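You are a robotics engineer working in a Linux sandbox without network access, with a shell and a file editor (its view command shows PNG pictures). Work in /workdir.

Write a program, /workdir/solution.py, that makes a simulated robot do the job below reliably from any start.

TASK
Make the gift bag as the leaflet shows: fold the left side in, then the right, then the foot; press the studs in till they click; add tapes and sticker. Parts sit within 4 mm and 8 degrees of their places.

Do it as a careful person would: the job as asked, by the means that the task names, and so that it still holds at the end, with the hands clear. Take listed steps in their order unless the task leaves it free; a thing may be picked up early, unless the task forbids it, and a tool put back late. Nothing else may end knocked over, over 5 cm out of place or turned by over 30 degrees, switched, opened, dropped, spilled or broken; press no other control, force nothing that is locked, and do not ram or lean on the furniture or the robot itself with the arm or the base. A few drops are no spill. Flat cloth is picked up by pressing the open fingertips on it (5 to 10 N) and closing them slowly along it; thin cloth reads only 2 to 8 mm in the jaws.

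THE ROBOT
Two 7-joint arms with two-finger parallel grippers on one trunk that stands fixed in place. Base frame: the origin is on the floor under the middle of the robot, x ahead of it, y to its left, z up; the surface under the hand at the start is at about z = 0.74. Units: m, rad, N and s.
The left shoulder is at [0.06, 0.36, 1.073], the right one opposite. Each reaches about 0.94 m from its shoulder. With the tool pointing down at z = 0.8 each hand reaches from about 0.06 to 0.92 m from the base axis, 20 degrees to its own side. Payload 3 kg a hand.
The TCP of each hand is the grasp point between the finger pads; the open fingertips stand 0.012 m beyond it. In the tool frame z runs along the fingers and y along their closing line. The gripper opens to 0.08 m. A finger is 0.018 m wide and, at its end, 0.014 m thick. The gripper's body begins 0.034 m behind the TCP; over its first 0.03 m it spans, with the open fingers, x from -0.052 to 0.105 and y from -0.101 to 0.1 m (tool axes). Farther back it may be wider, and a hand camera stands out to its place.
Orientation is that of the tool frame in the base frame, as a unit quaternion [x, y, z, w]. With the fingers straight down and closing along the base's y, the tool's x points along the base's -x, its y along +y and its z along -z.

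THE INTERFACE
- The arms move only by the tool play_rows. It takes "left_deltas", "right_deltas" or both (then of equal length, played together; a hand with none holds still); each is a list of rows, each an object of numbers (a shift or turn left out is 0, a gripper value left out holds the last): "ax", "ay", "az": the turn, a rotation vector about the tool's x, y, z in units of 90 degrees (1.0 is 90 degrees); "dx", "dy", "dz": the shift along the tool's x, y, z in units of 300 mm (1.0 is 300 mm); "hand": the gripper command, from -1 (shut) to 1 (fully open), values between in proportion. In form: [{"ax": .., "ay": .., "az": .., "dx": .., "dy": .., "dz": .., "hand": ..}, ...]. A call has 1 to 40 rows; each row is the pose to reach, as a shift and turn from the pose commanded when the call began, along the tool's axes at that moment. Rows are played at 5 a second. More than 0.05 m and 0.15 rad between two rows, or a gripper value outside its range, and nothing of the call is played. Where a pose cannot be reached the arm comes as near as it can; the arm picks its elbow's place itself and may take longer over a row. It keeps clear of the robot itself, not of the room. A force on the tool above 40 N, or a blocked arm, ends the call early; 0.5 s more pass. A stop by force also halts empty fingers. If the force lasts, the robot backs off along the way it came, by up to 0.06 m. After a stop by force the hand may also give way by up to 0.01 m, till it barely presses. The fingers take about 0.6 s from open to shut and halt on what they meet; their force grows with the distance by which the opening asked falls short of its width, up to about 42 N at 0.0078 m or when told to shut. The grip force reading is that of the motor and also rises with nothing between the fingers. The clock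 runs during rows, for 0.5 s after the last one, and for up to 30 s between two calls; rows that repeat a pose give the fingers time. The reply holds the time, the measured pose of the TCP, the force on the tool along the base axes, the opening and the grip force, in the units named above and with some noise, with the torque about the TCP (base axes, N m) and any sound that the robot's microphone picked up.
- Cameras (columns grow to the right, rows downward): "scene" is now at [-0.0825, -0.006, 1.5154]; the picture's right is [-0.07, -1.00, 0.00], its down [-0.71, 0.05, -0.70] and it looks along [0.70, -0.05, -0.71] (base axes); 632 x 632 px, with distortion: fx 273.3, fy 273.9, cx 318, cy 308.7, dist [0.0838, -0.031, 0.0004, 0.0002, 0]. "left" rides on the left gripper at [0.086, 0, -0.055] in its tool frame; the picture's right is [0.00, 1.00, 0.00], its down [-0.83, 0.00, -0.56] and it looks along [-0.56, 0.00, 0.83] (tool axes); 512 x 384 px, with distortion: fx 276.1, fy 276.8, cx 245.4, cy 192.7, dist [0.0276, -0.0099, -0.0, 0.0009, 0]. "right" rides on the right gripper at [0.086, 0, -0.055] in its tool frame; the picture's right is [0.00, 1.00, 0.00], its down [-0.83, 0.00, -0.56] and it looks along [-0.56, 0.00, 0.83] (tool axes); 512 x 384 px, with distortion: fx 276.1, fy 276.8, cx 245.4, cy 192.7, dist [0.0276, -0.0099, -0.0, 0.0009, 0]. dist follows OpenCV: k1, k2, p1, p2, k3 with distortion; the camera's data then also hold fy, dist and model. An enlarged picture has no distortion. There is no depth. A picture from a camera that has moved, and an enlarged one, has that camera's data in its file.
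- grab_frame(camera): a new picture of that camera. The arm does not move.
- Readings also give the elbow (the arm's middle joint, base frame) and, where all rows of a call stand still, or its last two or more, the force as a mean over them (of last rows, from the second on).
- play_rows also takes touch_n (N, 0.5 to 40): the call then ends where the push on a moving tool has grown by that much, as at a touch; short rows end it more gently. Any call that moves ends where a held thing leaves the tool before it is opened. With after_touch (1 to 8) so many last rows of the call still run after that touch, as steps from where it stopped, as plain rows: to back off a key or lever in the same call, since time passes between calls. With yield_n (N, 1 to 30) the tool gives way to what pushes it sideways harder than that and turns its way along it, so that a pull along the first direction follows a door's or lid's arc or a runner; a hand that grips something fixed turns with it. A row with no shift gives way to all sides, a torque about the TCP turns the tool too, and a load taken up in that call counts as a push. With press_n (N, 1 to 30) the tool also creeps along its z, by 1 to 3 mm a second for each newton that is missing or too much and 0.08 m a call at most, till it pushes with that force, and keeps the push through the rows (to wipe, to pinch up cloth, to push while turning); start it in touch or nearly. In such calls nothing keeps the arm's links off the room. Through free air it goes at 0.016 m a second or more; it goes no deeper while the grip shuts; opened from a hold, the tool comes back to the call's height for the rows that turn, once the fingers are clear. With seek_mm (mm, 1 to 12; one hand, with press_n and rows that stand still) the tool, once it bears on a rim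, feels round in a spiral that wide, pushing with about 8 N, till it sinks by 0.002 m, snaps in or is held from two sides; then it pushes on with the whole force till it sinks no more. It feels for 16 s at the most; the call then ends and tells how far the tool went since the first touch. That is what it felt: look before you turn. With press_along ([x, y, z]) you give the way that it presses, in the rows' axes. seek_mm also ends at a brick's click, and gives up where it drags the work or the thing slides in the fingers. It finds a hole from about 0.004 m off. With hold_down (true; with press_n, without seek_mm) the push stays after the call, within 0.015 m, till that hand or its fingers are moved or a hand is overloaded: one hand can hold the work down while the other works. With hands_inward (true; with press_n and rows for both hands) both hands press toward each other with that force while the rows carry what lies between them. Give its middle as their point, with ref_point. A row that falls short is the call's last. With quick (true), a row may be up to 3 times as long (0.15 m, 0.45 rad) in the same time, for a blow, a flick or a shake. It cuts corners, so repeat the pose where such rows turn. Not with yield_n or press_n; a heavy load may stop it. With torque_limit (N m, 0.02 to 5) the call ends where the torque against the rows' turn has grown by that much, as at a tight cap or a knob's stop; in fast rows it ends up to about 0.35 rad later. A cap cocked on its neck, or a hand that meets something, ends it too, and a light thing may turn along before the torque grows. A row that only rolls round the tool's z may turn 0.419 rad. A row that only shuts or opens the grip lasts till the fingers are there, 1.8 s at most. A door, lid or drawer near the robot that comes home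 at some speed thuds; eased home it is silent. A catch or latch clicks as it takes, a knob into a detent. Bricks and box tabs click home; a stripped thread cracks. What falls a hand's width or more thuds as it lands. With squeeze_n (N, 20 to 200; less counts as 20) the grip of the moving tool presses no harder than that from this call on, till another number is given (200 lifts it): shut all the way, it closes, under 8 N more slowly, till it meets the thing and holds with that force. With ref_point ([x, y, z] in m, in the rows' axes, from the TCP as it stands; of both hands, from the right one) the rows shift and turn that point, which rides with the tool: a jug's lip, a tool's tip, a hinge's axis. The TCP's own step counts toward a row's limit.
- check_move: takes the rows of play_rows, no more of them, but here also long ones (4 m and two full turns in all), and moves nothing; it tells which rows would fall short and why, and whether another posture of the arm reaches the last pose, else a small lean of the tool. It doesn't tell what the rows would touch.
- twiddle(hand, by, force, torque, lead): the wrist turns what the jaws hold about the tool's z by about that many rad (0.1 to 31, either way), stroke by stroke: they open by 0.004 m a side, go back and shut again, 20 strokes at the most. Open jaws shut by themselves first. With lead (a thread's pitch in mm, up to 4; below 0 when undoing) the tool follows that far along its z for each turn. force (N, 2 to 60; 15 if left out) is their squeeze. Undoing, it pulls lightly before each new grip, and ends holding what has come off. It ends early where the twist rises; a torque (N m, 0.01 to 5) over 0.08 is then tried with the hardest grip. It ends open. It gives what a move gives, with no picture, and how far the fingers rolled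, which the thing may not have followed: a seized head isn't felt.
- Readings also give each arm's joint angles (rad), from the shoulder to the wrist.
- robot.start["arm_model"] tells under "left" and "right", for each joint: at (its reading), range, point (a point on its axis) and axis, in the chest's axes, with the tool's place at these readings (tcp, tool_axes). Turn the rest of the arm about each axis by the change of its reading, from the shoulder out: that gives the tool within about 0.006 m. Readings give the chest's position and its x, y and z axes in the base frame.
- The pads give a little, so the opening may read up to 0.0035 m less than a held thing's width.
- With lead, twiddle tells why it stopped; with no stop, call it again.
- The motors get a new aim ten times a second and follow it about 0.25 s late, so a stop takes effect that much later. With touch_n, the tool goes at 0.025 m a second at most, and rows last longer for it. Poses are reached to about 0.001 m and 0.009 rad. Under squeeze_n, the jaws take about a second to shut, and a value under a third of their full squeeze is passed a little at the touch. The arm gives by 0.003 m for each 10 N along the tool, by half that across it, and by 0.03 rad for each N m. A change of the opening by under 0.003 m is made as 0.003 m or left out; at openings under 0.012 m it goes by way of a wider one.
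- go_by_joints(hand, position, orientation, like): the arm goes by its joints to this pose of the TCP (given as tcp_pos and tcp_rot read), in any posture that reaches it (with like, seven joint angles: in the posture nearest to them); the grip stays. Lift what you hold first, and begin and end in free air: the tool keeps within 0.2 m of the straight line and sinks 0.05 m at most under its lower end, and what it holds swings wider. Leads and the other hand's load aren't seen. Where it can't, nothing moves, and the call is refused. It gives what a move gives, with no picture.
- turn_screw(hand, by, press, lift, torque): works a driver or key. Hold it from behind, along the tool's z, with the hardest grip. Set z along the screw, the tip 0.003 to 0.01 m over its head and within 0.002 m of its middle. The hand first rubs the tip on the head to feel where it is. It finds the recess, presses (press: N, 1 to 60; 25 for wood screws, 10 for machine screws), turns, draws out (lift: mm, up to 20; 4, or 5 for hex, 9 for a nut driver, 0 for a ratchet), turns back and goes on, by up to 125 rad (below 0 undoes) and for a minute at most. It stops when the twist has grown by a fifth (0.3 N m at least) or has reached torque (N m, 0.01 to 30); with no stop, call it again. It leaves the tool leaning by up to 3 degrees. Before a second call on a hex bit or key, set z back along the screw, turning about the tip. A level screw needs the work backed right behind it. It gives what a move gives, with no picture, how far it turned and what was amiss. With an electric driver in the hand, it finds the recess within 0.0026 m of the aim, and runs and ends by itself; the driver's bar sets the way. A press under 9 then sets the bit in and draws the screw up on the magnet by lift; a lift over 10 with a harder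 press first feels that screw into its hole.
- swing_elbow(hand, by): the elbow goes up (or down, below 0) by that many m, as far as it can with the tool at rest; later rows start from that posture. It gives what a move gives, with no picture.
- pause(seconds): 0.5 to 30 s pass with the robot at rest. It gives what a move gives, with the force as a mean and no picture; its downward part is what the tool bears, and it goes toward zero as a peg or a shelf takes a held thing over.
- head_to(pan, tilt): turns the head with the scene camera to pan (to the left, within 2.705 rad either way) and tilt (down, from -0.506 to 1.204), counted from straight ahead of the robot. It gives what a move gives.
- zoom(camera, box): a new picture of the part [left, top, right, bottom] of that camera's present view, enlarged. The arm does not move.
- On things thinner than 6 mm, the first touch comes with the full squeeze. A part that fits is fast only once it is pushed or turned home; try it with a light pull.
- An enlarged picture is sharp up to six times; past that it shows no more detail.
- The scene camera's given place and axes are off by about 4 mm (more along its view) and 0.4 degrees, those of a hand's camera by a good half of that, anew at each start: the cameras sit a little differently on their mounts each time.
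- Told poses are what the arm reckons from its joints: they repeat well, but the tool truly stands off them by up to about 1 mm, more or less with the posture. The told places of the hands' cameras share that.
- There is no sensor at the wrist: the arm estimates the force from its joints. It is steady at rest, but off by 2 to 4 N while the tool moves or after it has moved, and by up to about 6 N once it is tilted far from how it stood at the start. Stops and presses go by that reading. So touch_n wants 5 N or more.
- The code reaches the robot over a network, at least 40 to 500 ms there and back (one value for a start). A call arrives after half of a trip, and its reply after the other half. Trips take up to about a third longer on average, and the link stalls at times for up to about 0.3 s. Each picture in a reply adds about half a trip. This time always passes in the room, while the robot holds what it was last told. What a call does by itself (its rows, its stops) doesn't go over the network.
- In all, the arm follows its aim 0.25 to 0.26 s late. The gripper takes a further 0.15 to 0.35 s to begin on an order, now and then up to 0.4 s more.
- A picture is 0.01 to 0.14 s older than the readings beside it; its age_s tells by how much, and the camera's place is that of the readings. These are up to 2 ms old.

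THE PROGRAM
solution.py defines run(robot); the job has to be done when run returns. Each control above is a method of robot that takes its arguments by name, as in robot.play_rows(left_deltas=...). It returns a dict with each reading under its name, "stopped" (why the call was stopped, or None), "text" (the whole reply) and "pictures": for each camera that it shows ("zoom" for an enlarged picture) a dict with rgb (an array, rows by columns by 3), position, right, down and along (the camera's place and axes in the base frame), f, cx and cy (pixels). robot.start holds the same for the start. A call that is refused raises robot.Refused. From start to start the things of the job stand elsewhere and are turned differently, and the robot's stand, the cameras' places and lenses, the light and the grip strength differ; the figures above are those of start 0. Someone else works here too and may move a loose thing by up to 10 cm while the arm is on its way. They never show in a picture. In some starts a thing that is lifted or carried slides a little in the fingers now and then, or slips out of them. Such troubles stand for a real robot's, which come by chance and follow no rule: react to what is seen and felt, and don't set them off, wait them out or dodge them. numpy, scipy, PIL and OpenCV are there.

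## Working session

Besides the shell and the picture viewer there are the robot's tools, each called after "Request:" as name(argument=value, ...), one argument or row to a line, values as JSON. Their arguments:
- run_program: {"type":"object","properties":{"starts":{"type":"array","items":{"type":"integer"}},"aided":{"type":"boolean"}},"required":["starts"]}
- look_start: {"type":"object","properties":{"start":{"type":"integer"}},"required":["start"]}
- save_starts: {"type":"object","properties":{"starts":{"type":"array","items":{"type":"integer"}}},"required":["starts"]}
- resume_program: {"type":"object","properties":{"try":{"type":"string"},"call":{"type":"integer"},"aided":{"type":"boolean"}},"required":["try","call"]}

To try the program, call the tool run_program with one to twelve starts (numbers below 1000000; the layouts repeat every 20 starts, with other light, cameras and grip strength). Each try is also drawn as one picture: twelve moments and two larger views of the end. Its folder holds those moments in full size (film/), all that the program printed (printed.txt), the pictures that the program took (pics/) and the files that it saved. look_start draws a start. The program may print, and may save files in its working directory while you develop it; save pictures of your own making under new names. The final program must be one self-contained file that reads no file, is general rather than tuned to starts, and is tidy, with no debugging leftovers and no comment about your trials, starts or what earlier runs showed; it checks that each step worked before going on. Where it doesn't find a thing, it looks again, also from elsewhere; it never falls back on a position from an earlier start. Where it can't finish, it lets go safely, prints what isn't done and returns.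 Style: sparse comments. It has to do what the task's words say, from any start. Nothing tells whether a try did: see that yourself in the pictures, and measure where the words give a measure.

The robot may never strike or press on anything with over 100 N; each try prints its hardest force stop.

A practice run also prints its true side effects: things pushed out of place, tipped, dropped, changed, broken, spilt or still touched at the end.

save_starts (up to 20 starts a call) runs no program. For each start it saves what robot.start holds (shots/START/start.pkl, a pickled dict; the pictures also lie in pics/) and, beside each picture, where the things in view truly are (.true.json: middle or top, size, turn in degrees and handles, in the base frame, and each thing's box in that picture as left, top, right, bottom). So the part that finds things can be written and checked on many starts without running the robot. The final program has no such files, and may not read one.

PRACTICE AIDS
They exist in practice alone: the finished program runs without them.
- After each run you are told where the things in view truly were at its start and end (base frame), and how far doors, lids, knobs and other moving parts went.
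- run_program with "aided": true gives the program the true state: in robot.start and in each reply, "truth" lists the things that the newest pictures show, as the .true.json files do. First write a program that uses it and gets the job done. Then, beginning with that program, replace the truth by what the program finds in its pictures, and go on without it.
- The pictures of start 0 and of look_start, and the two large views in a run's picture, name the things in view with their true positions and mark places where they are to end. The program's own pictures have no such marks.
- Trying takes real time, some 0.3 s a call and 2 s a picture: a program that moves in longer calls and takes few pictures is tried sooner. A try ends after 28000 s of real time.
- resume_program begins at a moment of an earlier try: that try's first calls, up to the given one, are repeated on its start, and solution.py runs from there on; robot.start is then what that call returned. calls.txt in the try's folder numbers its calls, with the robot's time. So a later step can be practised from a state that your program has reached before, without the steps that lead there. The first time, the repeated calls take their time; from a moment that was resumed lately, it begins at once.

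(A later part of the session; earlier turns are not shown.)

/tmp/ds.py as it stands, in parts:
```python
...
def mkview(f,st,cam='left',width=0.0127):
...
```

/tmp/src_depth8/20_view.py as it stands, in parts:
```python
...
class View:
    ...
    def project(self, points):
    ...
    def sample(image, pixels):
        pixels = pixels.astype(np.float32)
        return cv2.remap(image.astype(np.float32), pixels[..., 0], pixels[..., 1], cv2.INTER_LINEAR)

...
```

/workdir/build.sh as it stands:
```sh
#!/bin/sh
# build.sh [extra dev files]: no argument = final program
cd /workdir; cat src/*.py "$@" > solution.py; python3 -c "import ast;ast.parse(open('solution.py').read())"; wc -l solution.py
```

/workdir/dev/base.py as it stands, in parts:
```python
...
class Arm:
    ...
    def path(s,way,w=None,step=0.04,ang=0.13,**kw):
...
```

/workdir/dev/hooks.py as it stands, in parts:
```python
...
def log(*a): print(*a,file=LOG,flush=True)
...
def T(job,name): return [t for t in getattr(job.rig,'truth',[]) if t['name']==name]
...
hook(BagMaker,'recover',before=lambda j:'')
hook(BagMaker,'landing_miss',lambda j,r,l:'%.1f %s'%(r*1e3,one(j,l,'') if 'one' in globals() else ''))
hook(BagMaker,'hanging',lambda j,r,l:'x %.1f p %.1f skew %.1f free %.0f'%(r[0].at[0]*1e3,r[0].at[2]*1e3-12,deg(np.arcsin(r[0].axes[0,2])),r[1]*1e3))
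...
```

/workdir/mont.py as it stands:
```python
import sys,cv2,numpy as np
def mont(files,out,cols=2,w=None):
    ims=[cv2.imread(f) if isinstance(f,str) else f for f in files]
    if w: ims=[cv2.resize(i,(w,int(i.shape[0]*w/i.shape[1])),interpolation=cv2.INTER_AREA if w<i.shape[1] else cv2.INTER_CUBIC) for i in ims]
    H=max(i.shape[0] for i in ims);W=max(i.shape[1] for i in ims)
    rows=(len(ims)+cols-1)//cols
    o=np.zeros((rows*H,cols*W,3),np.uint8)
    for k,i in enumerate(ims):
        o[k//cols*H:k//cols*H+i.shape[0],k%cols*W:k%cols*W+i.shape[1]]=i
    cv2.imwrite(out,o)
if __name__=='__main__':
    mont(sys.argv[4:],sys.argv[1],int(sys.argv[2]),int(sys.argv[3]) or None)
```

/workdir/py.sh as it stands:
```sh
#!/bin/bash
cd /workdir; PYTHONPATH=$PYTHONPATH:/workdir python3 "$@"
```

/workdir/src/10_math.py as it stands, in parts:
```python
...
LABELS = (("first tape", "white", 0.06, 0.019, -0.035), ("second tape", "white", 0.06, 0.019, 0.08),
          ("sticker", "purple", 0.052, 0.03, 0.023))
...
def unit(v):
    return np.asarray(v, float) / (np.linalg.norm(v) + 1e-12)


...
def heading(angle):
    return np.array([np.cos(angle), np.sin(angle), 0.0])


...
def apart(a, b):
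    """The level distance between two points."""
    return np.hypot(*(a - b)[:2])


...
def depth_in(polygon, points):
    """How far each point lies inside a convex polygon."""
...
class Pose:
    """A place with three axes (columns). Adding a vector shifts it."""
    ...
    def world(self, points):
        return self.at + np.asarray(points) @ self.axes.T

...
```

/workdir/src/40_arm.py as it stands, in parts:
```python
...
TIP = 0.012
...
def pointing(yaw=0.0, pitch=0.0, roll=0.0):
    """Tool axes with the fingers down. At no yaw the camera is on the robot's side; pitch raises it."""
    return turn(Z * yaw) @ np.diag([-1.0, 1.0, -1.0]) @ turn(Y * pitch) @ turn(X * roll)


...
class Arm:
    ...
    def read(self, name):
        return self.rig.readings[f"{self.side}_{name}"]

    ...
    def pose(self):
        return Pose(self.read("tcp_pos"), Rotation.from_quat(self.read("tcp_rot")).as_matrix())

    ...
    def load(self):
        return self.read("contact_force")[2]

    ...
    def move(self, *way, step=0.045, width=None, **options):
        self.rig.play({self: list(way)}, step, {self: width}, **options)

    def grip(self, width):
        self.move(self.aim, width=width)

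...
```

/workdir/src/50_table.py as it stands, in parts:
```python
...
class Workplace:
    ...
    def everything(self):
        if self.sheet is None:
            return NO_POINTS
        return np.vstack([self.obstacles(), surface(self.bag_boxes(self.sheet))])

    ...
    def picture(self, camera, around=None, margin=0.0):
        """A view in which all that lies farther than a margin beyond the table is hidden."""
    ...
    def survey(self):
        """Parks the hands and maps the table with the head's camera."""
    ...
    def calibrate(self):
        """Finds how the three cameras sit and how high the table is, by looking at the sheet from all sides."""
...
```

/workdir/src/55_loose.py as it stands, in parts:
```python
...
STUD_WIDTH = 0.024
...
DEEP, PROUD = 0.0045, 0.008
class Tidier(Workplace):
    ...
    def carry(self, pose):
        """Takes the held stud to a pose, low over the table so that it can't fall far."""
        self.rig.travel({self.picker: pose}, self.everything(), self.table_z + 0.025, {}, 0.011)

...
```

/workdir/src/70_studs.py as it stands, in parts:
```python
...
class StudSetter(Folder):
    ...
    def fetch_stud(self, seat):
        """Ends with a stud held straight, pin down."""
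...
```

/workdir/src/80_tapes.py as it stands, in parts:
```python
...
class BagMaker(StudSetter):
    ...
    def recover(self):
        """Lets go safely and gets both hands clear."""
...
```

View /tmp/a.png

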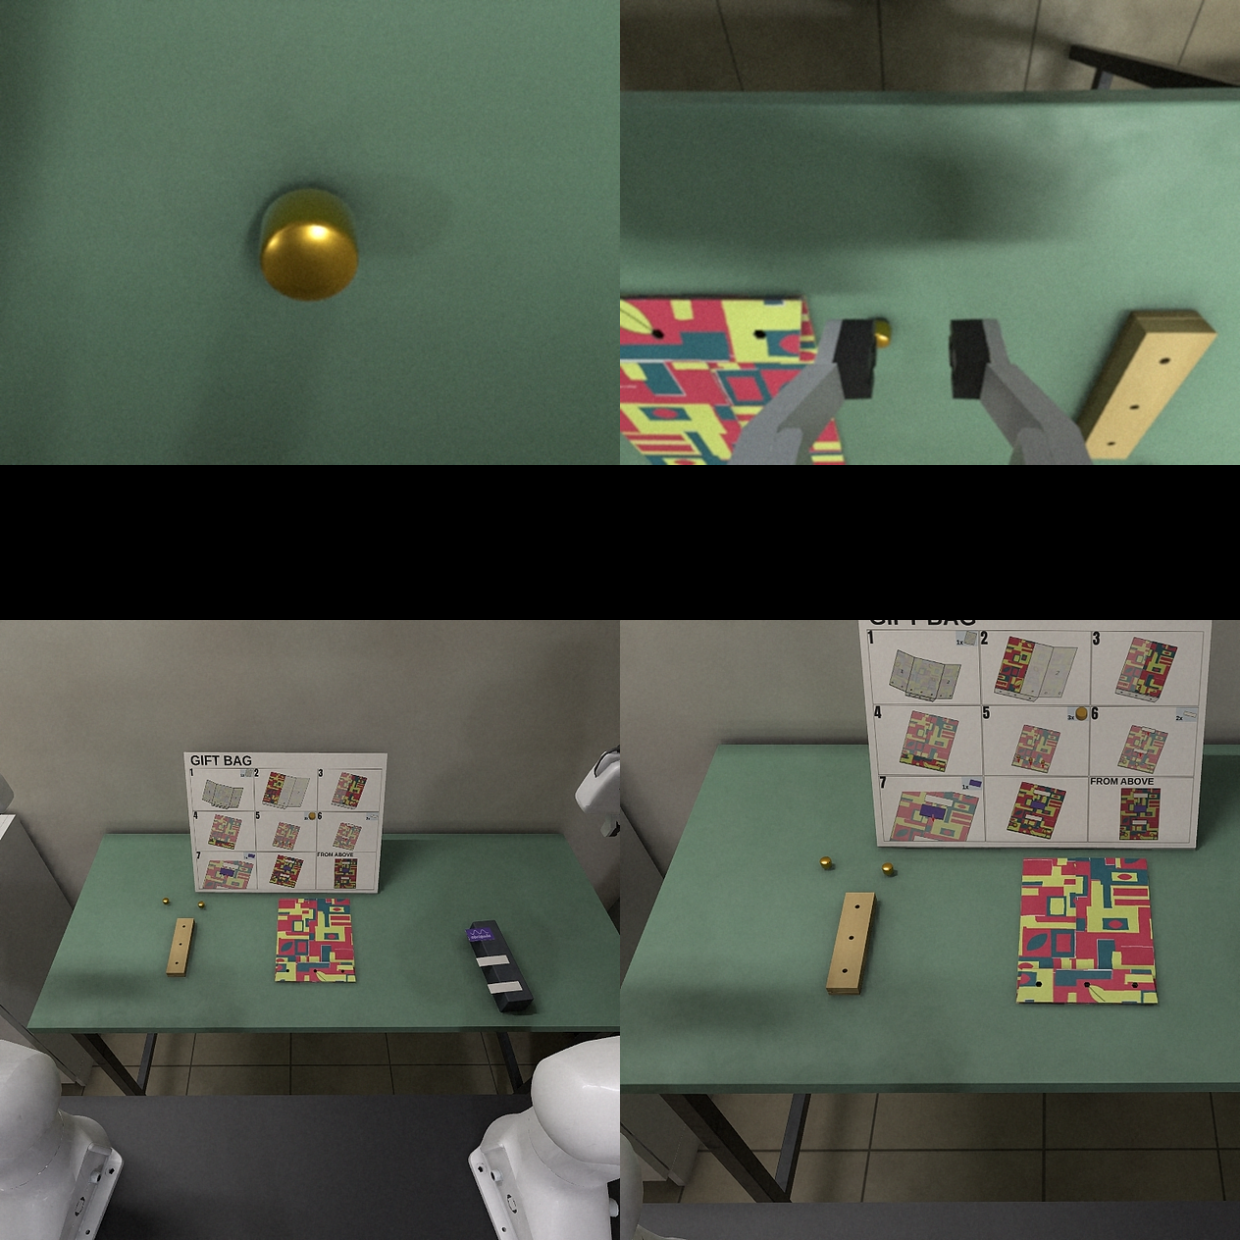

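```bash
cd /workdir && for s in 147 149 152; do echo == $s; grep -B3 -A6 "left the tool" runs/121_start$s/log.txt | grep -v -E "free_shift|press |refit" | sed -E "s/S\(.*studs/ studs/; s/ +/ /g" | cut -c1-130; done; grep -n "force" runs/121_start149/log.txt | cut -c1-200; grep -B4 -A2 "force" runs/121_start149/log.txt | cut -c1-150
```

```text
== 147
 198 366 examine at [419.8 360.3 749. ] tilt 0 az 0 err [-0.2 0.3 -0. ] true tilt 0
 198 366 grasp_plan yaw 0 pitch 0 at [0. 0. 8.] room 0.0186
 204 377 pick left w 0.0123
 ! 205 [] stopped in row 4 (left hand): the held thing left the tool; the commanded pose is now the measured one
 205 378 >recover 
 209 383 survey studs [[419, 359], [379, 396], [475, 345]] fix 3
 213 393 examine at [474.4 347.3 749. ] tilt 0 az 0 err [-0.6 0.3 -0. ] true tilt 0
 213 393 grasp_plan yaw 0 pitch 0 at [0. 0. 8.] room 0.0130
 219 404 pick left w 0.0121
== 149
 41 84 examine at [460.1 28.7 750.1] tilt 0 az 0 err [ 0.1 -0.3 0.1] true tilt 0
 41 84 grasp_plan yaw 0 pitch 0 at [0. 0. 4.5] room 0.0101
 47 95 pick left w 0.0125
 ! 48 [] stopped in row 4 (left hand): the held thing left the tool; the commanded pose is now the measured one
 48 97 >recover 
 51 102 survey studs [[330, 318], [462, 28], [457, 357]] fix 3
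 52 102 survey studs [[330, 318], [462, 28], [456, 358]] fix 3
 52 102 >fold 0
 56 114 examine at [460.8 29.1 750.1] tilt 0 az 0 err [-0.2 0.1 0.1] true tilt 0
 56 114 grasp_plan yaw 0 pitch 0 at [0. 0. 4.5] room 0.0097
--
 201 376 examine at [459. 360. 749.1] tilt 0 az 0 err [-0. 0. 0.1] true tilt 0
 201 376 grasp_plan yaw 0 pitch 0 at [0. 0. 4.5] room 0.0161
 207 386 pick left w 0.0125
 ! 208 [] stopped in row 19 (left hand): the held thing left the tool; the commanded pose is now the measured one
 208 390 >recover 
 212 398 survey studs [[392, 151], [518, 358]] fix 3
 216 408 examine at [393.4 153.2 747.2] tilt 92 az 120 err [ 0.4 -0.6 0.2] true tilt 92
 216 408 grasp_plan yaw -60 pitch -8 at [-2.5 -0. 7.4] room 0.0176
 222 417 pick left w 0.0125
== 152
 65 125 examine at [421.5 158.3 748.9] tilt 0 az 0 err [-0.5 0.3 -0.1] true tilt 0
 65 125 grasp_plan yaw -83 pitch 0 at [0. 0. 4.5] room 0.0087
 71 133 pick left w 0.0126
 ! 72 [] stopped in row 7 (left hand): the held thing left the tool; the commanded pose is now the measured one
 72 136 >recover 
 76 141 survey studs [[407, 213], [470, 282], [579, 318]] fix 3
 78 141 survey studs [[407, 213], [470, 282], [579, 318]] fix 3
 78 141 >fold 0
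83:   ! 240 [] stopped in row 5 (left hand): the force on the tool passed its limit at 40 N (the readings are from after the stop); the commanded pose is now the measured one
 231   437  examine at [399.9 359.6 748.1] tilt 33 az -92 err [-0.1 -0.3  0.4] true tilt 33
 231   437  grasp_plan yaw 88 pitch 0 at [-2.5 -0.   4.9] room 0.0309
 237   450  pick left w 0.0126
 238   453  carry [-1.2  0.1  1.9]
   ! 240 [] stopped in row 5 (left hand): the force on the tool passed its limit at 40 N (the readings are from after the stop); the commanded pose is
 242   459  set_aside [400.  360.  749.7] pitch 33
 246   466  examine at [399.7 359.2 749.1] tilt 0 az 0 err [0.7 0.2 0.1] true tilt 0
```

```bash
cd /workdir && ls runs/121_start153/pics/*.png | xargs -n1 basename | tr '\n' ' ' | cut -c700-1400
```

```text
212_zoom.png 215_left.png 221_left.png 222_left.png 224_left.png 228_left.png 229_left.png 239_zoom.png 241_right.png 250_right.png 253_zoom.png 256_right.png 259_zoom.png 260_right.png 262_right.png 264_zoom.png 265_right.png 266_right.png 268_right.png 270_right.png 272_right.png 274_right.png 280_zoom.png 282_right.png 291_right.png 294_zoom.png 298_right.png 300_zoom.png 301_right.png 303_right.png 305_zoom.png 306_right.png 307_right.png 309_right.png 311_right.png 314_right.png 316_right.png 318_right.png 321_zoom.png 323_right.png 325_right.png 328_zoom.png 330_right.png 332_right.png 335_zoom.png 337_right.png 339_right.png 342_zoom.png 344_right.png 346_right.png 349_zoom.png 351_rig
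```

```bash
cd /workdir && P=runs/121_start153/pics; python3 - <<'E'
import cv2,sys
sys.path.insert(0,'.')
from mont import mont
P='runs/121_start153/pics/'
fs=['262_right','268_right','270_right','272_right','274_right','303_right','309_right','311_right','314_right','316_right']
mont([cv2.imread(P+f+'.png')[150:330,140:400] for f in fs],'/tmp/a.png',5,300)
E
```

```text
(no output)
```

View /tmp/a.png

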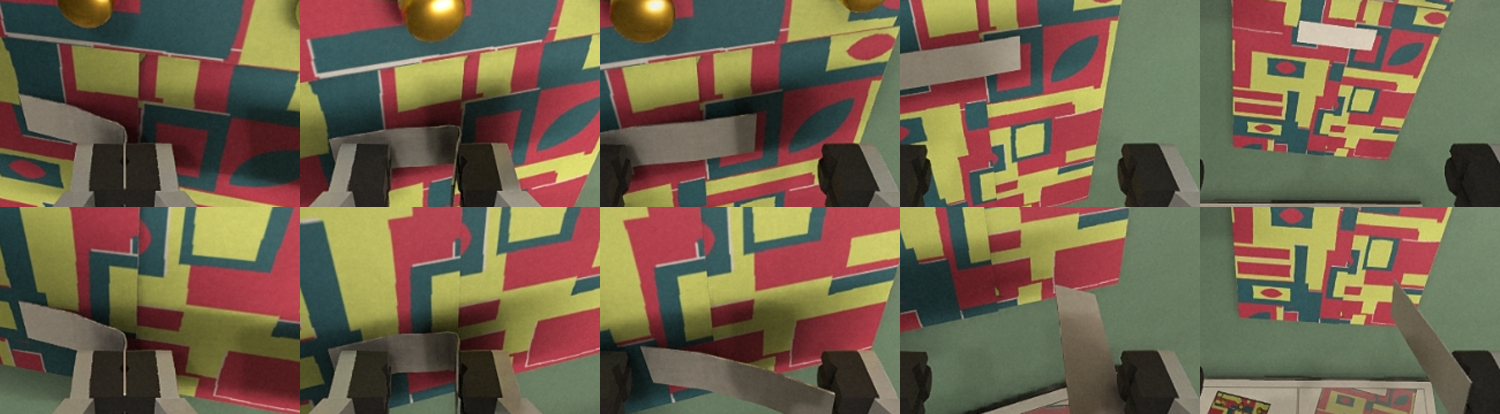

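```bash
cd /workdir && cat > dev/drop3.py <<'E'
def run(robot):
    j=BagMaker(robot); j.calibrate(); j.survey()
    out=[]; k=int(robot.start['pictures']['scene']['rgb'].sum())%3
    for n in range(27):
        step=(0.02,0.005,0.01)[(n+k)%3]
        try:
            if n%6==0 or not j.studs: j.survey()
            if not j.studs: break
            j.find_stud=lambda: min(j.studs,key=lambda p:abs(p[1]-0.3)+abs(p[0]-0.5))
            j.fetch_stud(DEEP); a=j.picker; held=j.held
            cloud=j.everything(); axes=pointing()
            spot=max((np.array([x,y,j.table_z]) for x,y in product(np.arange(0.42,0.7,0.02),np.arange(0.2,0.45,0.02))),key=lambda s:min(np.hypot(*(cloud-s)[:,:2].T).min(),depth_in(j.table,s)-0.05))
            d=heading(n*2.4); p=Pose(spot+Z*0.025,axes)
            j.carry(p+d*(-3*step))
            rows=[p+d*(step*(i-2)) for i in range(7)]
            try: a.move(*rows,step=0.05,width=[0.0]+[STUD_WIDTH]*6)
            except Trouble as e: out.append('t'); a.grip(STUD_WIDTH)
            j.held=None; a.move(a.aim+Z*0.03); a.move(p+Z*0.14)
            j.rig.picture(a.side); t=[t for t in T(j,'gold press stud') if t['centre'][2]>0.74 and all(apart(np.array(t['centre']),q)>0.012 for q in j.studs)]
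            out.append('%d>%s'%(step*5000,'LOST' if not t else '%d(%.1f)'%(t[0]['tilt'],(np.array(t[0]['centre'])-spot)@d/step)))
            if t: j.studs.append(np.array(t[0]['centre'])+Z*0.002)
        except Trouble as e:
            out.append('T'); j.recover(); j.survey()
    print(' '.join(out))
E
./build.sh dev/hooks.py dev/drop3.py
```

```text
1815 solution.py
```

Request:
run_program(
  starts=[4,44],
  aided=true,
)

```text
start 4: the program ran to its end; ended at 588 s after 399 calls; force stops 0; side effects: none; picture: runs/122_start4/film.png
truly, at the start (base frame, m): printed sheet middle [0.562, 0.043, 0.74], turned -88.0 degrees; white tape strip middle [0.464, -0.299, 0.785], turned -120.0 degrees; white tape strip middle [0.516, -0.329, 0.785], turned -120.0 degrees; purple sticker middle [0.573, -0.36, 0.786], turned -120.0 degrees; gold press stud middle [0.484, 0.315, 0.747], turned 121.0 degrees; gold press stud middle [0.643, 0.352, 0.747], turned 152.0 degrees; gold press stud middle [0.661, 0.234, 0.747], turned -44.0 degrees; printed sheet right flap middle [0.569, -0.081, 0.756], turned to 19.7 degrees (shut 180.0, open 0.0); leaflet middle [0.826, -0.002, 0.873], turned -90.0 degrees; printed sheet left flap middle [0.559, 0.166, 0.756], turned to 19.7 degrees (shut 180.0, open 0.0); stud holder middle [0.568, 0.29, 0.748], turned -90.0 degrees; tape strip holder middle [0.51, -0.349, 0.762], turned -120.0 degrees; printed sheet foot flap middle [0.435, 0.037, 0.751], turned to 32.0 degrees (shut 180.0, open 0.0)
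truly, at the end (base frame, m): printed sheet middle [0.562, 0.043, 0.74], turned -88.0 degrees; white tape strip middle [0.464, -0.299, 0.785], turned -120.0 degrees; white tape strip middle [0.516, -0.329, 0.785], turned -120.0 degrees; purple sticker middle [0.573, -0.36, 0.786], turned -120.0 degrees; tape strip holder middle [0.51, -0.349, 0.762], turned -120.0 degrees; stud holder middle [0.567, 0.287, 0.748], turned -92.0 degrees
truly, parts that move: printed sheet right flap turns from 180 (shut) to 0 (open) degrees: 19.7 at the start, 19.7 to 19.7 on the way, 19.7 at the end; printed sheet left flap turns from 180 (shut) to 0 (open) degrees: 19.7 at the start, 19.7 to 19.7 on the way, 19.7 at the end; printed sheet foot flap turns from 180 (shut) to 0 (open) degrees: 32 at the start, 32 to 32 on the way, 32 at the end
50>LOST 100>92(-0.5) 25>92(2.7) 50>180(1.5) 100>LOST 25>180(12.2) 50>92(0.5) 100>92(-0.9) 25>LOST

start 44: the program ran to its end; ended at 688 s after 401 calls; force stops 1, the hardest at 40 N; side effects: press stud does not stay where it was left; press stud does not stay where it was left; picture: runs/122_start44/film.png
truly, at the start (base frame, m): printed sheet middle [0.562, 0.043, 0.74], turned -88.0 degrees; white tape strip middle [0.464, -0.299, 0.785], turned -120.0 degrees; white tape strip middle [0.516, -0.329, 0.785], turned -120.0 degrees; purple sticker middle [0.573, -0.36, 0.786], turned -120.0 degrees; gold press stud middle [0.484, 0.315, 0.747], turned 121.0 degrees; gold press stud middle [0.643, 0.352, 0.747], turned 152.0 degrees; gold press stud middle [0.661, 0.234, 0.747], turned -44.0 degrees; printed sheet right flap middle [0.569, -0.081, 0.756], turned to 19.7 degrees (shut 180.0, open 0.0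); tape strip holder middle [0.51, -0.349, 0.762], turned -120.0 degrees; stud holder middle [0.568, 0.29, 0.748], turned -90.0 degrees; printed sheet left flap middle [0.559, 0.166, 0.756], turned to 19.7 degrees (shut 180.0, open 0.0); printed sheet foot flap middle [0.435, 0.038, 0.751], turned to 32.0 degrees (shut 180.0, open 0.0); leaflet middle [0.826, -0.001, 0.873], turned -90.0 degrees
truly, at the end (base frame, m): printed sheet middle [0.562, 0.043, 0.74], turned -88.0 degrees; white tape strip middle [0.464, -0.299, 0.785], turned -120.0 degrees; white tape strip middle [0.516, -0.329, 0.785], turned -120.0 degrees; purple sticker middle [0.573, -0.36, 0.786], turned -120.0 degrees; tape strip holder middle [0.51, -0.349, 0.762], turned -120.0 degrees; stud holder middle [0.568, 0.29, 0.748], turned -90.0 degrees
truly, parts that move: printed sheet right flap turns from 180 (shut) to 0 (open) degrees: 19.7 at the start, 19.7 to 19.7 on the way, 19.7 at the end; printed sheet left flap turns from 180 (shut) to 0 (open) degrees: 19.7 at the start, 19.7 to 19.7 on the way, 19.7 at the end; printed sheet foot flap turns from 180 (shut) to 0 (open) degrees: 32 at the start, 32 to 32 on the way, 32 at the end
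50>LOST 100>92(-1.2) 25>92(1.5) 50>92(1.1) 100>180(-1.9) 25>LOST 50>180(0.8) t 100>92(-1.1) 25>0(-1.3) 50>LOST
```

```bash
cd /workdir; cat picio.py /tmp/ds.py rel.py | head -70; for t in 111 113 116 121; do grep -h -c "^ST" runs/${t}_*/log.txt | tr '\n' ' '; diff <(sed -n '/def pinning/,/def label_needs/p;/def let_go/,/def label_error/p' $(ls -d runs/${t}_* | head -1)/solution.py) <(sed -n '/def pinning/,/def label_needs/p;/def let_go/,/def label_error/p' src/80_tapes.py) | wc -l; done; sed -n 222,230p runs/121_start153/calls.txt; cat runs/121_start153/pics/309_right.json | head -c 900
```

```text
import json,cv2,numpy as np
def load(path):
    j=json.load(open(path[:-4]+'.json'))
    p={k:(np.array(v) if isinstance(v,list) else v) for k,v in j.items()}
    p['rgb']=cv2.imread(path)[:,:,::-1].copy(); return p
import glob,json,re,pickle,numpy as np
src=''.join(open(f).read() for f in sorted(glob.glob('/workdir/src/*.py'))); exec(src)
import picio
def mkview(f,st,cam='left',width=0.0127):
    v=View(picio.load(f),cam,np.array(st['mounts'][cam]),np.array(st['tints'][cam]))
    ax=v.told.axes@CAMERA.axes.T; pose=Pose(v.told.at-ax@CAMERA.at,ax)
    v.hidden=v.cover([b.points(0.04) for b in hand_boxes(pose,width)[:4]],4)
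    rows, columns = np.indices(v.hidden.shape)[:, ::4, ::4]
    ground = v.meet(v.rays(np.dstack([columns, rows]).astype(float)), st['table_z'])
    beyond = (depth_in(np.array(st['table']), ground) < 0).reshape(rows.shape).astype(np.uint8)
    v.hidden |= cv2.resize(beyond, v.hidden.shape[::-1], interpolation=cv2.INTER_NEAREST) > 0
    v.pose=pose
    return v
if __name__=='__main__':
    D=[]
    for d in sorted(glob.glob('/workdir/runs/111*')+glob.glob('/workdir/runs/113*')):
        L=open(d+'/log.txt').read().splitlines(); sts=list(map(eval,open(d+'/states.txt')))
        calls=[l.split() for l in open(d+'/calls.txt')]
        pics=sorted(glob.glob(d+'/pics/*_left.json'))
        low=[f for f in pics if (lambda j:0.82<j['position'][2]<0.845 and j['along'][0]>0.5 and abs(j['along'][2]+0.8265)<0.02)(json.load(open(f)))]
        if '113_' in d: low=low[1::2]
        refs=[(int(L[k].split()[0]),L[k]) for i,l in enumerate(L) if 'push_home' in l for k in range(i-1,max(i-4,0),-1) if ' refit ' in L[k]]
        if len(low)!=len(refs): print(d,len(low),len(refs)); continue
        for f,(n,l) in zip(low,refs):
            st=[s for s in sts if s['call']<=n][-1]
            x,y,yaw=map(float,re.search(r'S\((.*?)\)',l)[1].split()); err=np.array(re.search(r'err \[(.*?)\]',l)[1].split(),float)/1e3; ey=float(re.search(r'err \[.*?\] (\S+)',l)[1])
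            v=mkview(f[:-5]+'.png',st)
            prior=Sheet(st['sheet']).moved(np.array([x,y,st['sheet'][2]]),rad(yaw))
            s,share=fit_sheet([v],prior)
            if apart(s.centre,prior.centre)>0.0012: print('odd',f,(s.centre-prior.centre)*1e3); s=prior
            true=s.moved(s.centre-err,s.yaw-rad(ey))
            D.append(dict(f=f[:-5]+'.png',st=st,prior=prior.state,old=s.state,true=true.state,k=len(st['filled'])))
    pickle.dump(D,open('/tmp/D.pkl','wb')); print(len(D))
# rel.py TRY: per release: p, then load, bag u shift, strip u, height, tilt at each stage; final v / turn
import sys,glob,re
for d in sorted(glob.glob('/workdir/runs/%s*'%sys.argv[1])):
    o=[];p=''
    for l in open(d+'/log.txt'):
        m=re.search(r'hanging x (\S+) p (\S+) .*free (\d+)',l)
        if m: p='p%.0f%s'%(float(m[2]),'' if int(m[3])>30 else '!')
        if l.startswith('ST'):
            S=re.findall(r'(-?\d+N|up) b\[\s*(-?\d+)\s+(-?\d+)\] \[\s*(-?\d+)\s+(-?\d+)\s+(-?\d+)\] (-?\d+)/(\d+)',l)
            if S: o.append(p+' '+' '.join('%s%d:%s%s'%(s[0]+' ' if s[0]!='up' and int(s[0][:-1])>2 else '',int(s[1])-int(S[0][1]),s[3],'_' if int(s[5])<8 else '') for s in S[1:-1])+' =%s,%s,%s'%(S[-1][3],S[-1][4],S[-1][6]))
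    if o: print(d.split('start')[1],' | '.join(o))
3 3 3 3 3 3 3 0 3 0 3 0 0
0 3 0 0 0 3 3 3 0 0 0
0 3 3 3 0 0 3 3 0 3 3 0 0
3 3 3 3 3 3 3 0 3 2 3 3 0
222 383.5 s grab_frame
223 385.9 s play_rows
224 386.2 s grab_frame
225 387.8 s play_rows
226 388.1 s zoom
227 388.6 s grab_frame
228 389.1 s grab_frame
229 391.9 s play_rows
230 392.2 s grab_frame
{"position": [0.4332, -0.0366, 0.8127], "right": [0.1464, 0.9591, 0.2425], "down": [0.7929, -0.2603, 0.5509], "along": [0.5915, 0.1116, -0.7986], "f": 276.1, "cx": 245.4, "cy": 192.7, "fy": 276.8, "dist": [0.0276, -0.0099, -0.0, 0.0009, 0], "model": "radial", "age_s": 0.097}
```

```bash
cd /workdir && cat > /tmp/pin.py <<'E'
exec(open('/tmp/ds.py').read().split("if __name__")[0])
from mont import mont
R=[];ims=[]
for d in sorted(sum([glob.glob('/workdir/runs/%d_*'%t) for t in map(int,__import__('sys').argv[1:])],[])):
    L=open(d+'/log.txt').read().splitlines()
    ms=[float(L[i-1].split()[3]) for i,l in enumerate(L) if l.startswith('ST') and 'landing_miss' in L[i-1]]
    if not ms: continue
    st=list(map(eval,open(d+'/states.txt')))[-1]
    fs=[f for f in sorted(glob.glob(d+'/pics/*_right.json')) if (lambda j:0.2<j['right'][2]<0.29 and j['position'][2]<0.825)(json.load(open(f)))][::2]
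    if len(fs)!=len(ms): print(d,len(fs),len(ms)); continue
    for k,(f,m) in enumerate(zip(fs,ms)):
        Ln=LABELS[k][2]; slack=np.clip(0.0065+m/1e3,0,0.0065); w=2*Ln/3-0.0205+1.5*slack
        v=mkview(f[:-5]+'.png',st,'right',w); e=v.pose.world((0,-w/2-0.014,TIP)); e[2]=st['table_z']+0.0043
        u=unit(-v.pose.axes[:,1]*(1,1,0)); x=unit(v.pose.axes[:,0]*(1,1,0))
        U=np.arange(-200,161)/1e4; Xs=np.arange(200,-61,-1)/1e4
        px=v.project(e+u*U[None,:,None]+x*Xs[:,None,None])
        im=v.sample(v.rgb,px)[...,::-1].clip(0,255).astype(np.uint8).copy(); im=cv2.convertScaleAbs(im,alpha=1.6)
        for q in(0,50,100): cv2.line(im,(200+q,0),(200+q,40 if q else 260),(0,255,0),1)
        cv2.putText(im,'%s.%d %.0f'%(d.split('start')[1],k,m),(4,34),0,1.2,(255,255,255),3)
        ims.append((k==2,m,im))
ims.sort(key=lambda t:t[:2]); print(len(ims),[round(m) for _,m,_ in ims])
mont([i for s,m,i in ims if not s][:48:2],'/tmp/a.png',6,220)
E
./py.sh /tmp/pin.py 111 113 116 121
```

```text
92 [-7, -6, -6, -6, -6, -6, -6, -6, -6, -6, -6, -6, -6, -6, -6, -6, -6, -6, -6, -6, -6, -6, -6, -5, -5, -5, -5, -5, -5, -5, -5, -5, -5, -5, -5, -4, 0, 0, 0, 0, 0, 0, 0, 0, 0, 0, 0, 0, 0, 0, 0, 0, 1, 1, 1, 1, 1, 1, 1, 1, 1, 2, -6, -6, -6, -4, 0, 0, 0, 0, 0, 0, 0, 0, 0, 0, 0, 0, 1, 1, 1, 1, 1, 1, 1, 1, 1, 1, 1, 1, 2, 2]
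```

View /tmp/a.png

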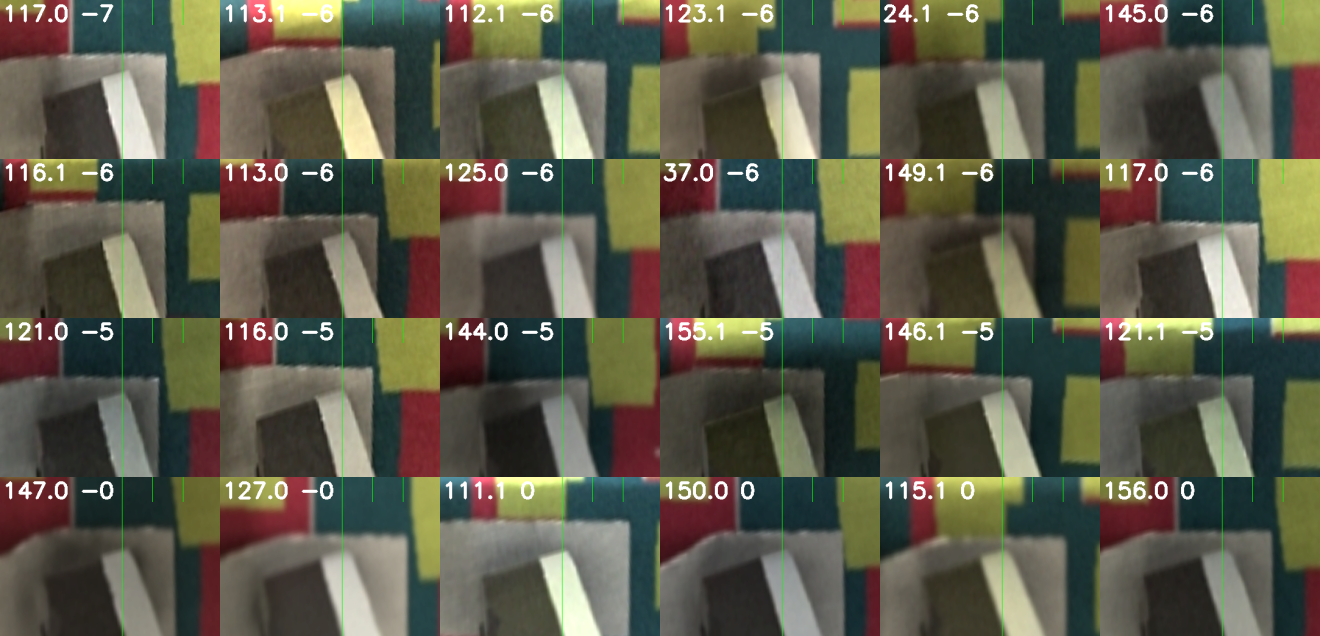

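```bash
cd /workdir && sed -i 's/^mont(\[i for s,m,i in ims.*$/mont([i for s,m,i in ims if m<-3],"\/tmp\/a.png",5,260)/' /tmp/pin.py && ./py.sh /tmp/pin.py 121
```

```text
32 [-6, -6, -6, -6, -6, -6, -5, -5, -5, -5, -5, 0, 0, 0, 0, 0, 0, 1, 1, 1, 1, 1, -6, 0, 0, 0, 1, 1, 1, 1, 1, 2]
```

View /tmp/a.png

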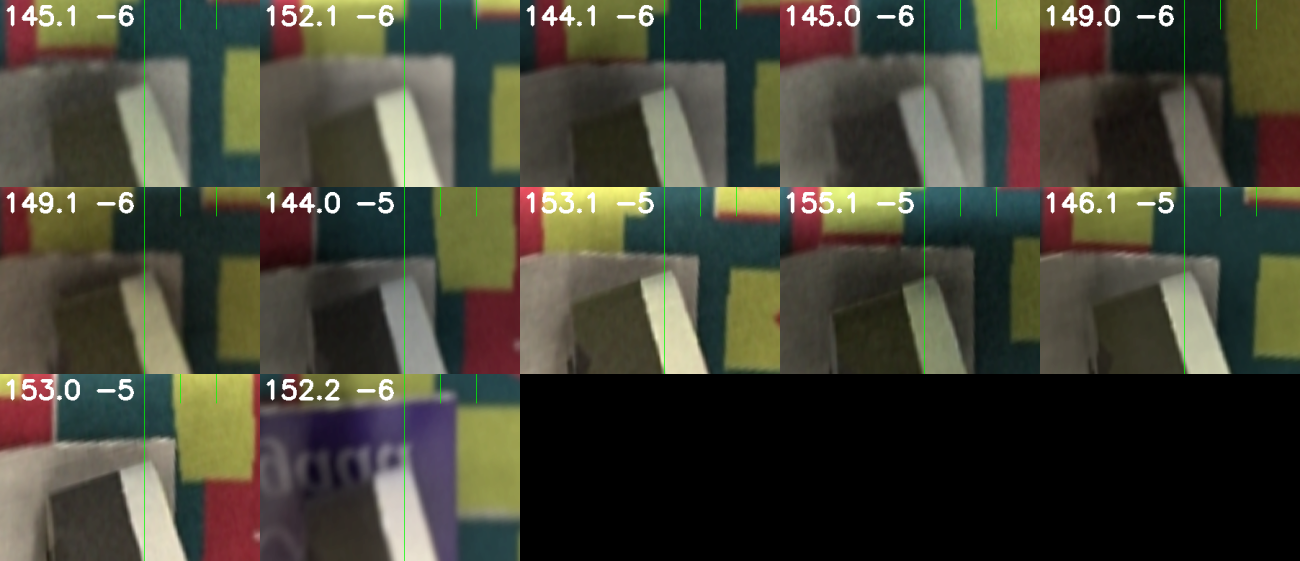

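```bash
cd /workdir && cat > /tmp/e.py <<'E'
s=open('dev/drop3.py').read()
s=s.replace("step=(0.02,0.005,0.01)[(n+k)%3]","step,sq=((0.02,20),(0.0001,20),(0.0001,200))[(n+k)%3]; SQ[0]=sq")
s=s.replace("out.append('%d>%s'%(step*5000,'LOST' if not t else '%d(%.1f)'%(t[0]['tilt'],(np.array(t[0]['centre'])-spot)@d/step)))","out.append('%d/%d>%s'%(step*5000,sq,'LOST' if not t else '%d'%t[0]['tilt']))")
s='''SQ=[200]
def grip(self,width): self.move(self.aim,width=width,**({'squeeze_n':SQ[0]} if width==0 else {}))
Arm.grip=grip
'''+s
open('dev/drop4.py','w').write(s)
E
python3 /tmp/e.py; ./build.sh dev/hooks.py dev/drop4.py
```

```text
1818 solution.py
```

Request:
run_program(
  starts=[4,44,64,84],
  aided=true,
)

```text
start 4: the program ran to its end; ended at 405 s after 298 calls; force stops 0; side effects: press stud does not stay where it was left; picture: runs/123_start4/film.png
truly, at the start (base frame, m): printed sheet middle [0.562, 0.043, 0.74], turned -88.0 degrees; white tape strip middle [0.464, -0.299, 0.785], turned -120.0 degrees; white tape strip middle [0.516, -0.329, 0.785], turned -120.0 degrees; purple sticker middle [0.573, -0.36, 0.786], turned -120.0 degrees; gold press stud middle [0.484, 0.315, 0.747], turned 121.0 degrees; gold press stud middle [0.643, 0.352, 0.747], turned 152.0 degrees; gold press stud middle [0.661, 0.234, 0.747], turned -44.0 degrees; printed sheet right flap middle [0.569, -0.081, 0.756], turned to 19.7 degrees (shut 180.0, open 0.0); leaflet middle [0.826, -0.002, 0.873], turned -90.0 degrees; printed sheet left flap middle [0.559, 0.166, 0.756], turned to 19.7 degrees (shut 180.0, open 0.0); stud holder middle [0.568, 0.29, 0.748], turned -90.0 degrees; tape strip holder middle [0.51, -0.349, 0.762], turned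 -120.0 degrees; printed sheet foot flap middle [0.435, 0.037, 0.751], turned to 32.0 degrees (shut 180.0, open 0.0)
truly, at the end (base frame, m): printed sheet middle [0.562, 0.043, 0.74], turned -88.0 degrees; white tape strip middle [0.464, -0.299, 0.785], turned -120.0 degrees; white tape strip middle [0.516, -0.329, 0.785], turned -120.0 degrees; purple sticker middle [0.573, -0.36, 0.786], turned -120.0 degrees; tape strip holder middle [0.51, -0.349, 0.762], turned -120.0 degrees; stud holder middle [0.567, 0.287, 0.748], turned -92.0 degrees
truly, parts that move: printed sheet right flap turns from 180 (shut) to 0 (open) degrees: 19.7 at the start, 19.7 to 19.7 on the way, 19.7 at the end; printed sheet left flap turns from 180 (shut) to 0 (open) degrees: 19.7 at the start, 19.7 to 19.7 on the way, 19.7 at the end; printed sheet foot flap turns from 180 (shut) to 0 (open) degrees: 32 at the start, 32 to 32 on the way, 32 at the end
0/200>0 100/20>LOST 0/20>0 0/200>0 100/20>LOST 0/20>0 0/200>0 100/20>92 0/20>0 0/200>0 100/20>92 0/20>LOST

start 44: the program ran to its end; ended at 482 s after 297 calls; force stops 0; side effects: press stud does not stay where it was left; press stud does not stay where it was left; picture: runs/123_start44/film.png
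truly, at the start (base frame, m): printed sheet middle [0.562, 0.043, 0.74], turned -88.0 degrees; white tape strip middle [0.464, -0.299, 0.785], turned -120.0 degrees; white tape strip middle [0.516, -0.329, 0.785], turned -120.0 degrees; purple sticker middle [0.573, -0.36, 0.786], turned -120.0 degrees; gold press stud middle [0.484, 0.315, 0.747], turned 121.0 degrees; gold press stud middle [0.643, 0.352, 0.747], turned 152.0 degrees; gold press stud middle [0.661, 0.234, 0.747], turned -44.0 degrees; printed sheet right flap middle [0.569, -0.081, 0.756], turned to 19.7 degrees (shut 180.0, open 0.0); tape strip holder middle [0.51, -0.349, 0.762], turned -120.0 degrees; stud holder middle [0.568, 0.29, 0.748], turned -90.0 degrees; printed sheet left flap middle [0.559, 0.166, 0.756], turned to 19.7 degrees (shut 180.0, open 0.0); printed sheet foot flap middle [0.435, 0.038, 0.751], turned to 32.0 degrees (shut 180.0, open 0.0); leaflet middle [0.826, -0.001, 0.873], turned -90.0 degrees
truly, at the end (base frame, m): printed sheet middle [0.562, 0.043, 0.74], turned -88.0 degrees; white tape strip middle [0.464, -0.299, 0.785], turned -120.0 degrees; white tape strip middle [0.516, -0.329, 0.785], turned -120.0 degrees; purple sticker middle [0.573, -0.36, 0.786], turned -120.0 degrees; tape strip holder middle [0.51, -0.349, 0.762], turned -120.0 degrees; stud holder middle [0.567, 0.286, 0.748], turned -93.0 degrees
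truly, parts that move: printed sheet right flap turns from 180 (shut) to 0 (open) degrees: 19.7 at the start, 19.7 to 19.7 on the way, 19.7 at the end; printed sheet left flap turns from 180 (shut) to 0 (open) degrees: 19.7 at the start, 19.7 to 19.7 on the way, 19.7 at the end; printed sheet foot flap turns from 180 (shut) to 0 (open) degrees: 32 at the start, 32 to 32 on the way, 32 at the end
0/200>0 100/20>LOST 0/20>0 0/200>0 100/20>LOST 0/20>0 0/200>0 100/20>92 0/20>0 0/200>0 100/20>92 0/20>LOST

start 64: the program ran to its end; ended at 445 s after 272 calls; force stops 0; side effects: press stud does not stay where it was left; picture: runs/123_start64/film.png
truly, at the start (base frame, m): printed sheet middle [0.562, 0.043, 0.74], turned -88.0 degrees; white tape strip middle [0.464, -0.299, 0.785], turned -120.0 degrees; white tape strip middle [0.516, -0.329, 0.785], turned -120.0 degrees; purple sticker middle [0.573, -0.36, 0.786], turned -120.0 degrees; gold press stud middle [0.484, 0.315, 0.747], turned 121.0 degrees; gold press stud middle [0.643, 0.352, 0.747], turned 152.0 degrees; gold press stud middle [0.661, 0.234, 0.747], turned -44.0 degrees; stud holder middle [0.568, 0.29, 0.748], turned -90.0 degrees; printed sheet left flap middle [0.559, 0.166, 0.756], turned to 19.7 degrees (shut 180.0, open 0.0); printed sheet right flap middle [0.569, -0.081, 0.756], turned to 19.7 degrees (shut 180.0, open 0.0); leaflet middle [0.826, -0.001, 0.873], turned -90.0 degrees; printed sheet foot flap middle [0.435, 0.038, 0.751], turned to 32.0 degrees (shut 180.0, open 0.0); tape strip holder middle [0.51, -0.349, 0.762], turned -120.0 degrees
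truly, at the end (base frame, m): printed sheet middle [0.562, 0.043, 0.74], turned -88.0 degrees; white tape strip middle [0.464, -0.299, 0.785], turned -120.0 degrees; white tape strip middle [0.516, -0.329, 0.785], turned -120.0 degrees; purple sticker middle [0.573, -0.36, 0.786], turned -120.0 degrees; gold press stud middle [0.686, 0.394, 0.728], turned 100.0 degrees; tape strip holder middle [0.51, -0.349, 0.762], turned -120.0 degrees; stud holder middle [0.567, 0.287, 0.748], turned -93.0 degrees
truly, parts that move: printed sheet left flap turns from 180 (shut) to 0 (open) degrees: 19.7 at the start, 19.7 to 19.7 on the way, 19.7 at the end; printed sheet right flap turns from 180 (shut) to 0 (open) degrees: 19.7 at the start, 19.7 to 19.7 on the way, 19.7 at the end; printed sheet foot flap turns from 180 (shut) to 0 (open) degrees: 32 at the start, 32 to 32 on the way, 32 at the end
0/200>0 100/20>LOST 0/20>0 0/200>0 100/20>LOST 0/20>0 0/200>0 100/20>92 0/20>0 0/200>0 100/20>92 T

start 84: the program ran to its end; ended at 838 s after 523 calls; force stops 0; side effects: press stud does not stay where it was left; press stud does not stay where it was left; picture: runs/123_start84/film.png
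truly, at the start (base frame, m): printed sheet middle [0.562, 0.043, 0.74], turned -88.0 degrees; white tape strip middle [0.464, -0.299, 0.785], turned -120.0 degrees; white tape strip middle [0.516, -0.329, 0.785], turned -120.0 degrees; purple sticker middle [0.573, -0.36, 0.786], turned -120.0 degrees; gold press stud middle [0.484, 0.315, 0.747], turned 121.0 degrees; gold press stud middle [0.643, 0.352, 0.747], turned 152.0 degrees; gold press stud middle [0.661, 0.234, 0.747], turned -44.0 degrees; printed sheet right flap middle [0.569, -0.081, 0.756], turned to 19.7 degrees (shut 180.0, open 0.0); stud holder middle [0.568, 0.29, 0.748], turned -90.0 degrees; tape strip holder middle [0.51, -0.349, 0.762], turned -120.0 degrees; printed sheet left flap middle [0.559, 0.166, 0.756], turned to 19.7 degrees (shut 180.0, open 0.0); leaflet middle [0.826, -0.001, 0.873], turned -90.0 degrees; printed sheet foot flap middle [0.435, 0.038, 0.751], turned to 32.0 degrees (shut 180.0, open 0.0)
truly, at the end (base frame, m): printed sheet middle [0.562, 0.043, 0.74], turned -88.0 degrees; white tape strip middle [0.464, -0.299, 0.785], turned -120.0 degrees; white tape strip middle [0.516, -0.329, 0.785], turned -120.0 degrees; purple sticker middle [0.573, -0.36, 0.786], turned -120.0 degrees; tape strip holder middle [0.51, -0.349, 0.762], turned -120.0 degrees; stud holder middle [0.568, 0.29, 0.748], turned -90.0 degrees
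truly, parts that move: printed sheet right flap turns from 180 (shut) to 0 (open) degrees: 19.7 at the start, 19.7 to 19.7 on the way, 19.7 at the end; printed sheet left flap turns from 180 (shut) to 0 (open) degrees: 19.7 at the start, 19.7 to 19.7 on the way, 19.7 at the end; printed sheet foot flap turns from 180 (shut) to 0 (open) degrees: 32 at the start, 32 to 32 on the way, 32 at the end
T 0/20>0 0/200>0 100/20>92 0/20>LOST 0/200>0 100/20>180 0/20>LOST 0/200>0 100/20>92 0/20>0 0/200>0 100/20>92 0/20>0 0/200>0 100/20>180 0/20>0 0/200>LOST
```

```bash
cd /workdir; rm -rf /tmp/src_121; cp -r src /tmp/src_121; for m in pyflakes pycodestyle black ruff pylint flake8; do python3 -c "import $m" 2>/dev/null && echo have $m; done; python3 --version; cat ed.py py.sh; awk 'length>120{print FILENAME": "FNR": "length}' src/*.py | wc -l; ls shots | wc -l; ls t dev | tr '\n' ' '
```

```text
Python 3.13.15
def sub(f,a,b,n=1):
    f='/workdir/src/'+f if '/' not in f else f
    s=open(f).read(); assert a in s,(f,a); assert n==0 or s.count(a)==1,('many',a); open(f,'w').write(s.replace(a,b))
def cut(f,a,b,new):
    f='/workdir/src/'+f if '/' not in f else f
    s=open(f).read(); i=s.index(a); j=len(s) if b is None else s.index(b,i); open(f,'w').write(s[:i]+new+s[j:])
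#!/bin/bash
cd /workdir; PYTHONPATH=$PYTHONPATH:/workdir python3 "$@"
61
20
dev: allt.py base.py bench.py close.py crease.py cycles.py deep.py drop.py drop2.py drop3.py drop4.py e1.py e10.py e11.py e12.py e13.py e14.py e15.py e16.py e2.py e3.py e4.py e5.py e6.py e7.py e8.py e9.py hang.py hangs.py hooks.py laytest.py nudge.py pf.py pre.py putcyc.py seat.py seek.py stat.py trace.py trace2.py verb.py where.py  t: t1.py t2.py t3.py t4.py t5.py t6.py t7.py t8.py t9.py 
```

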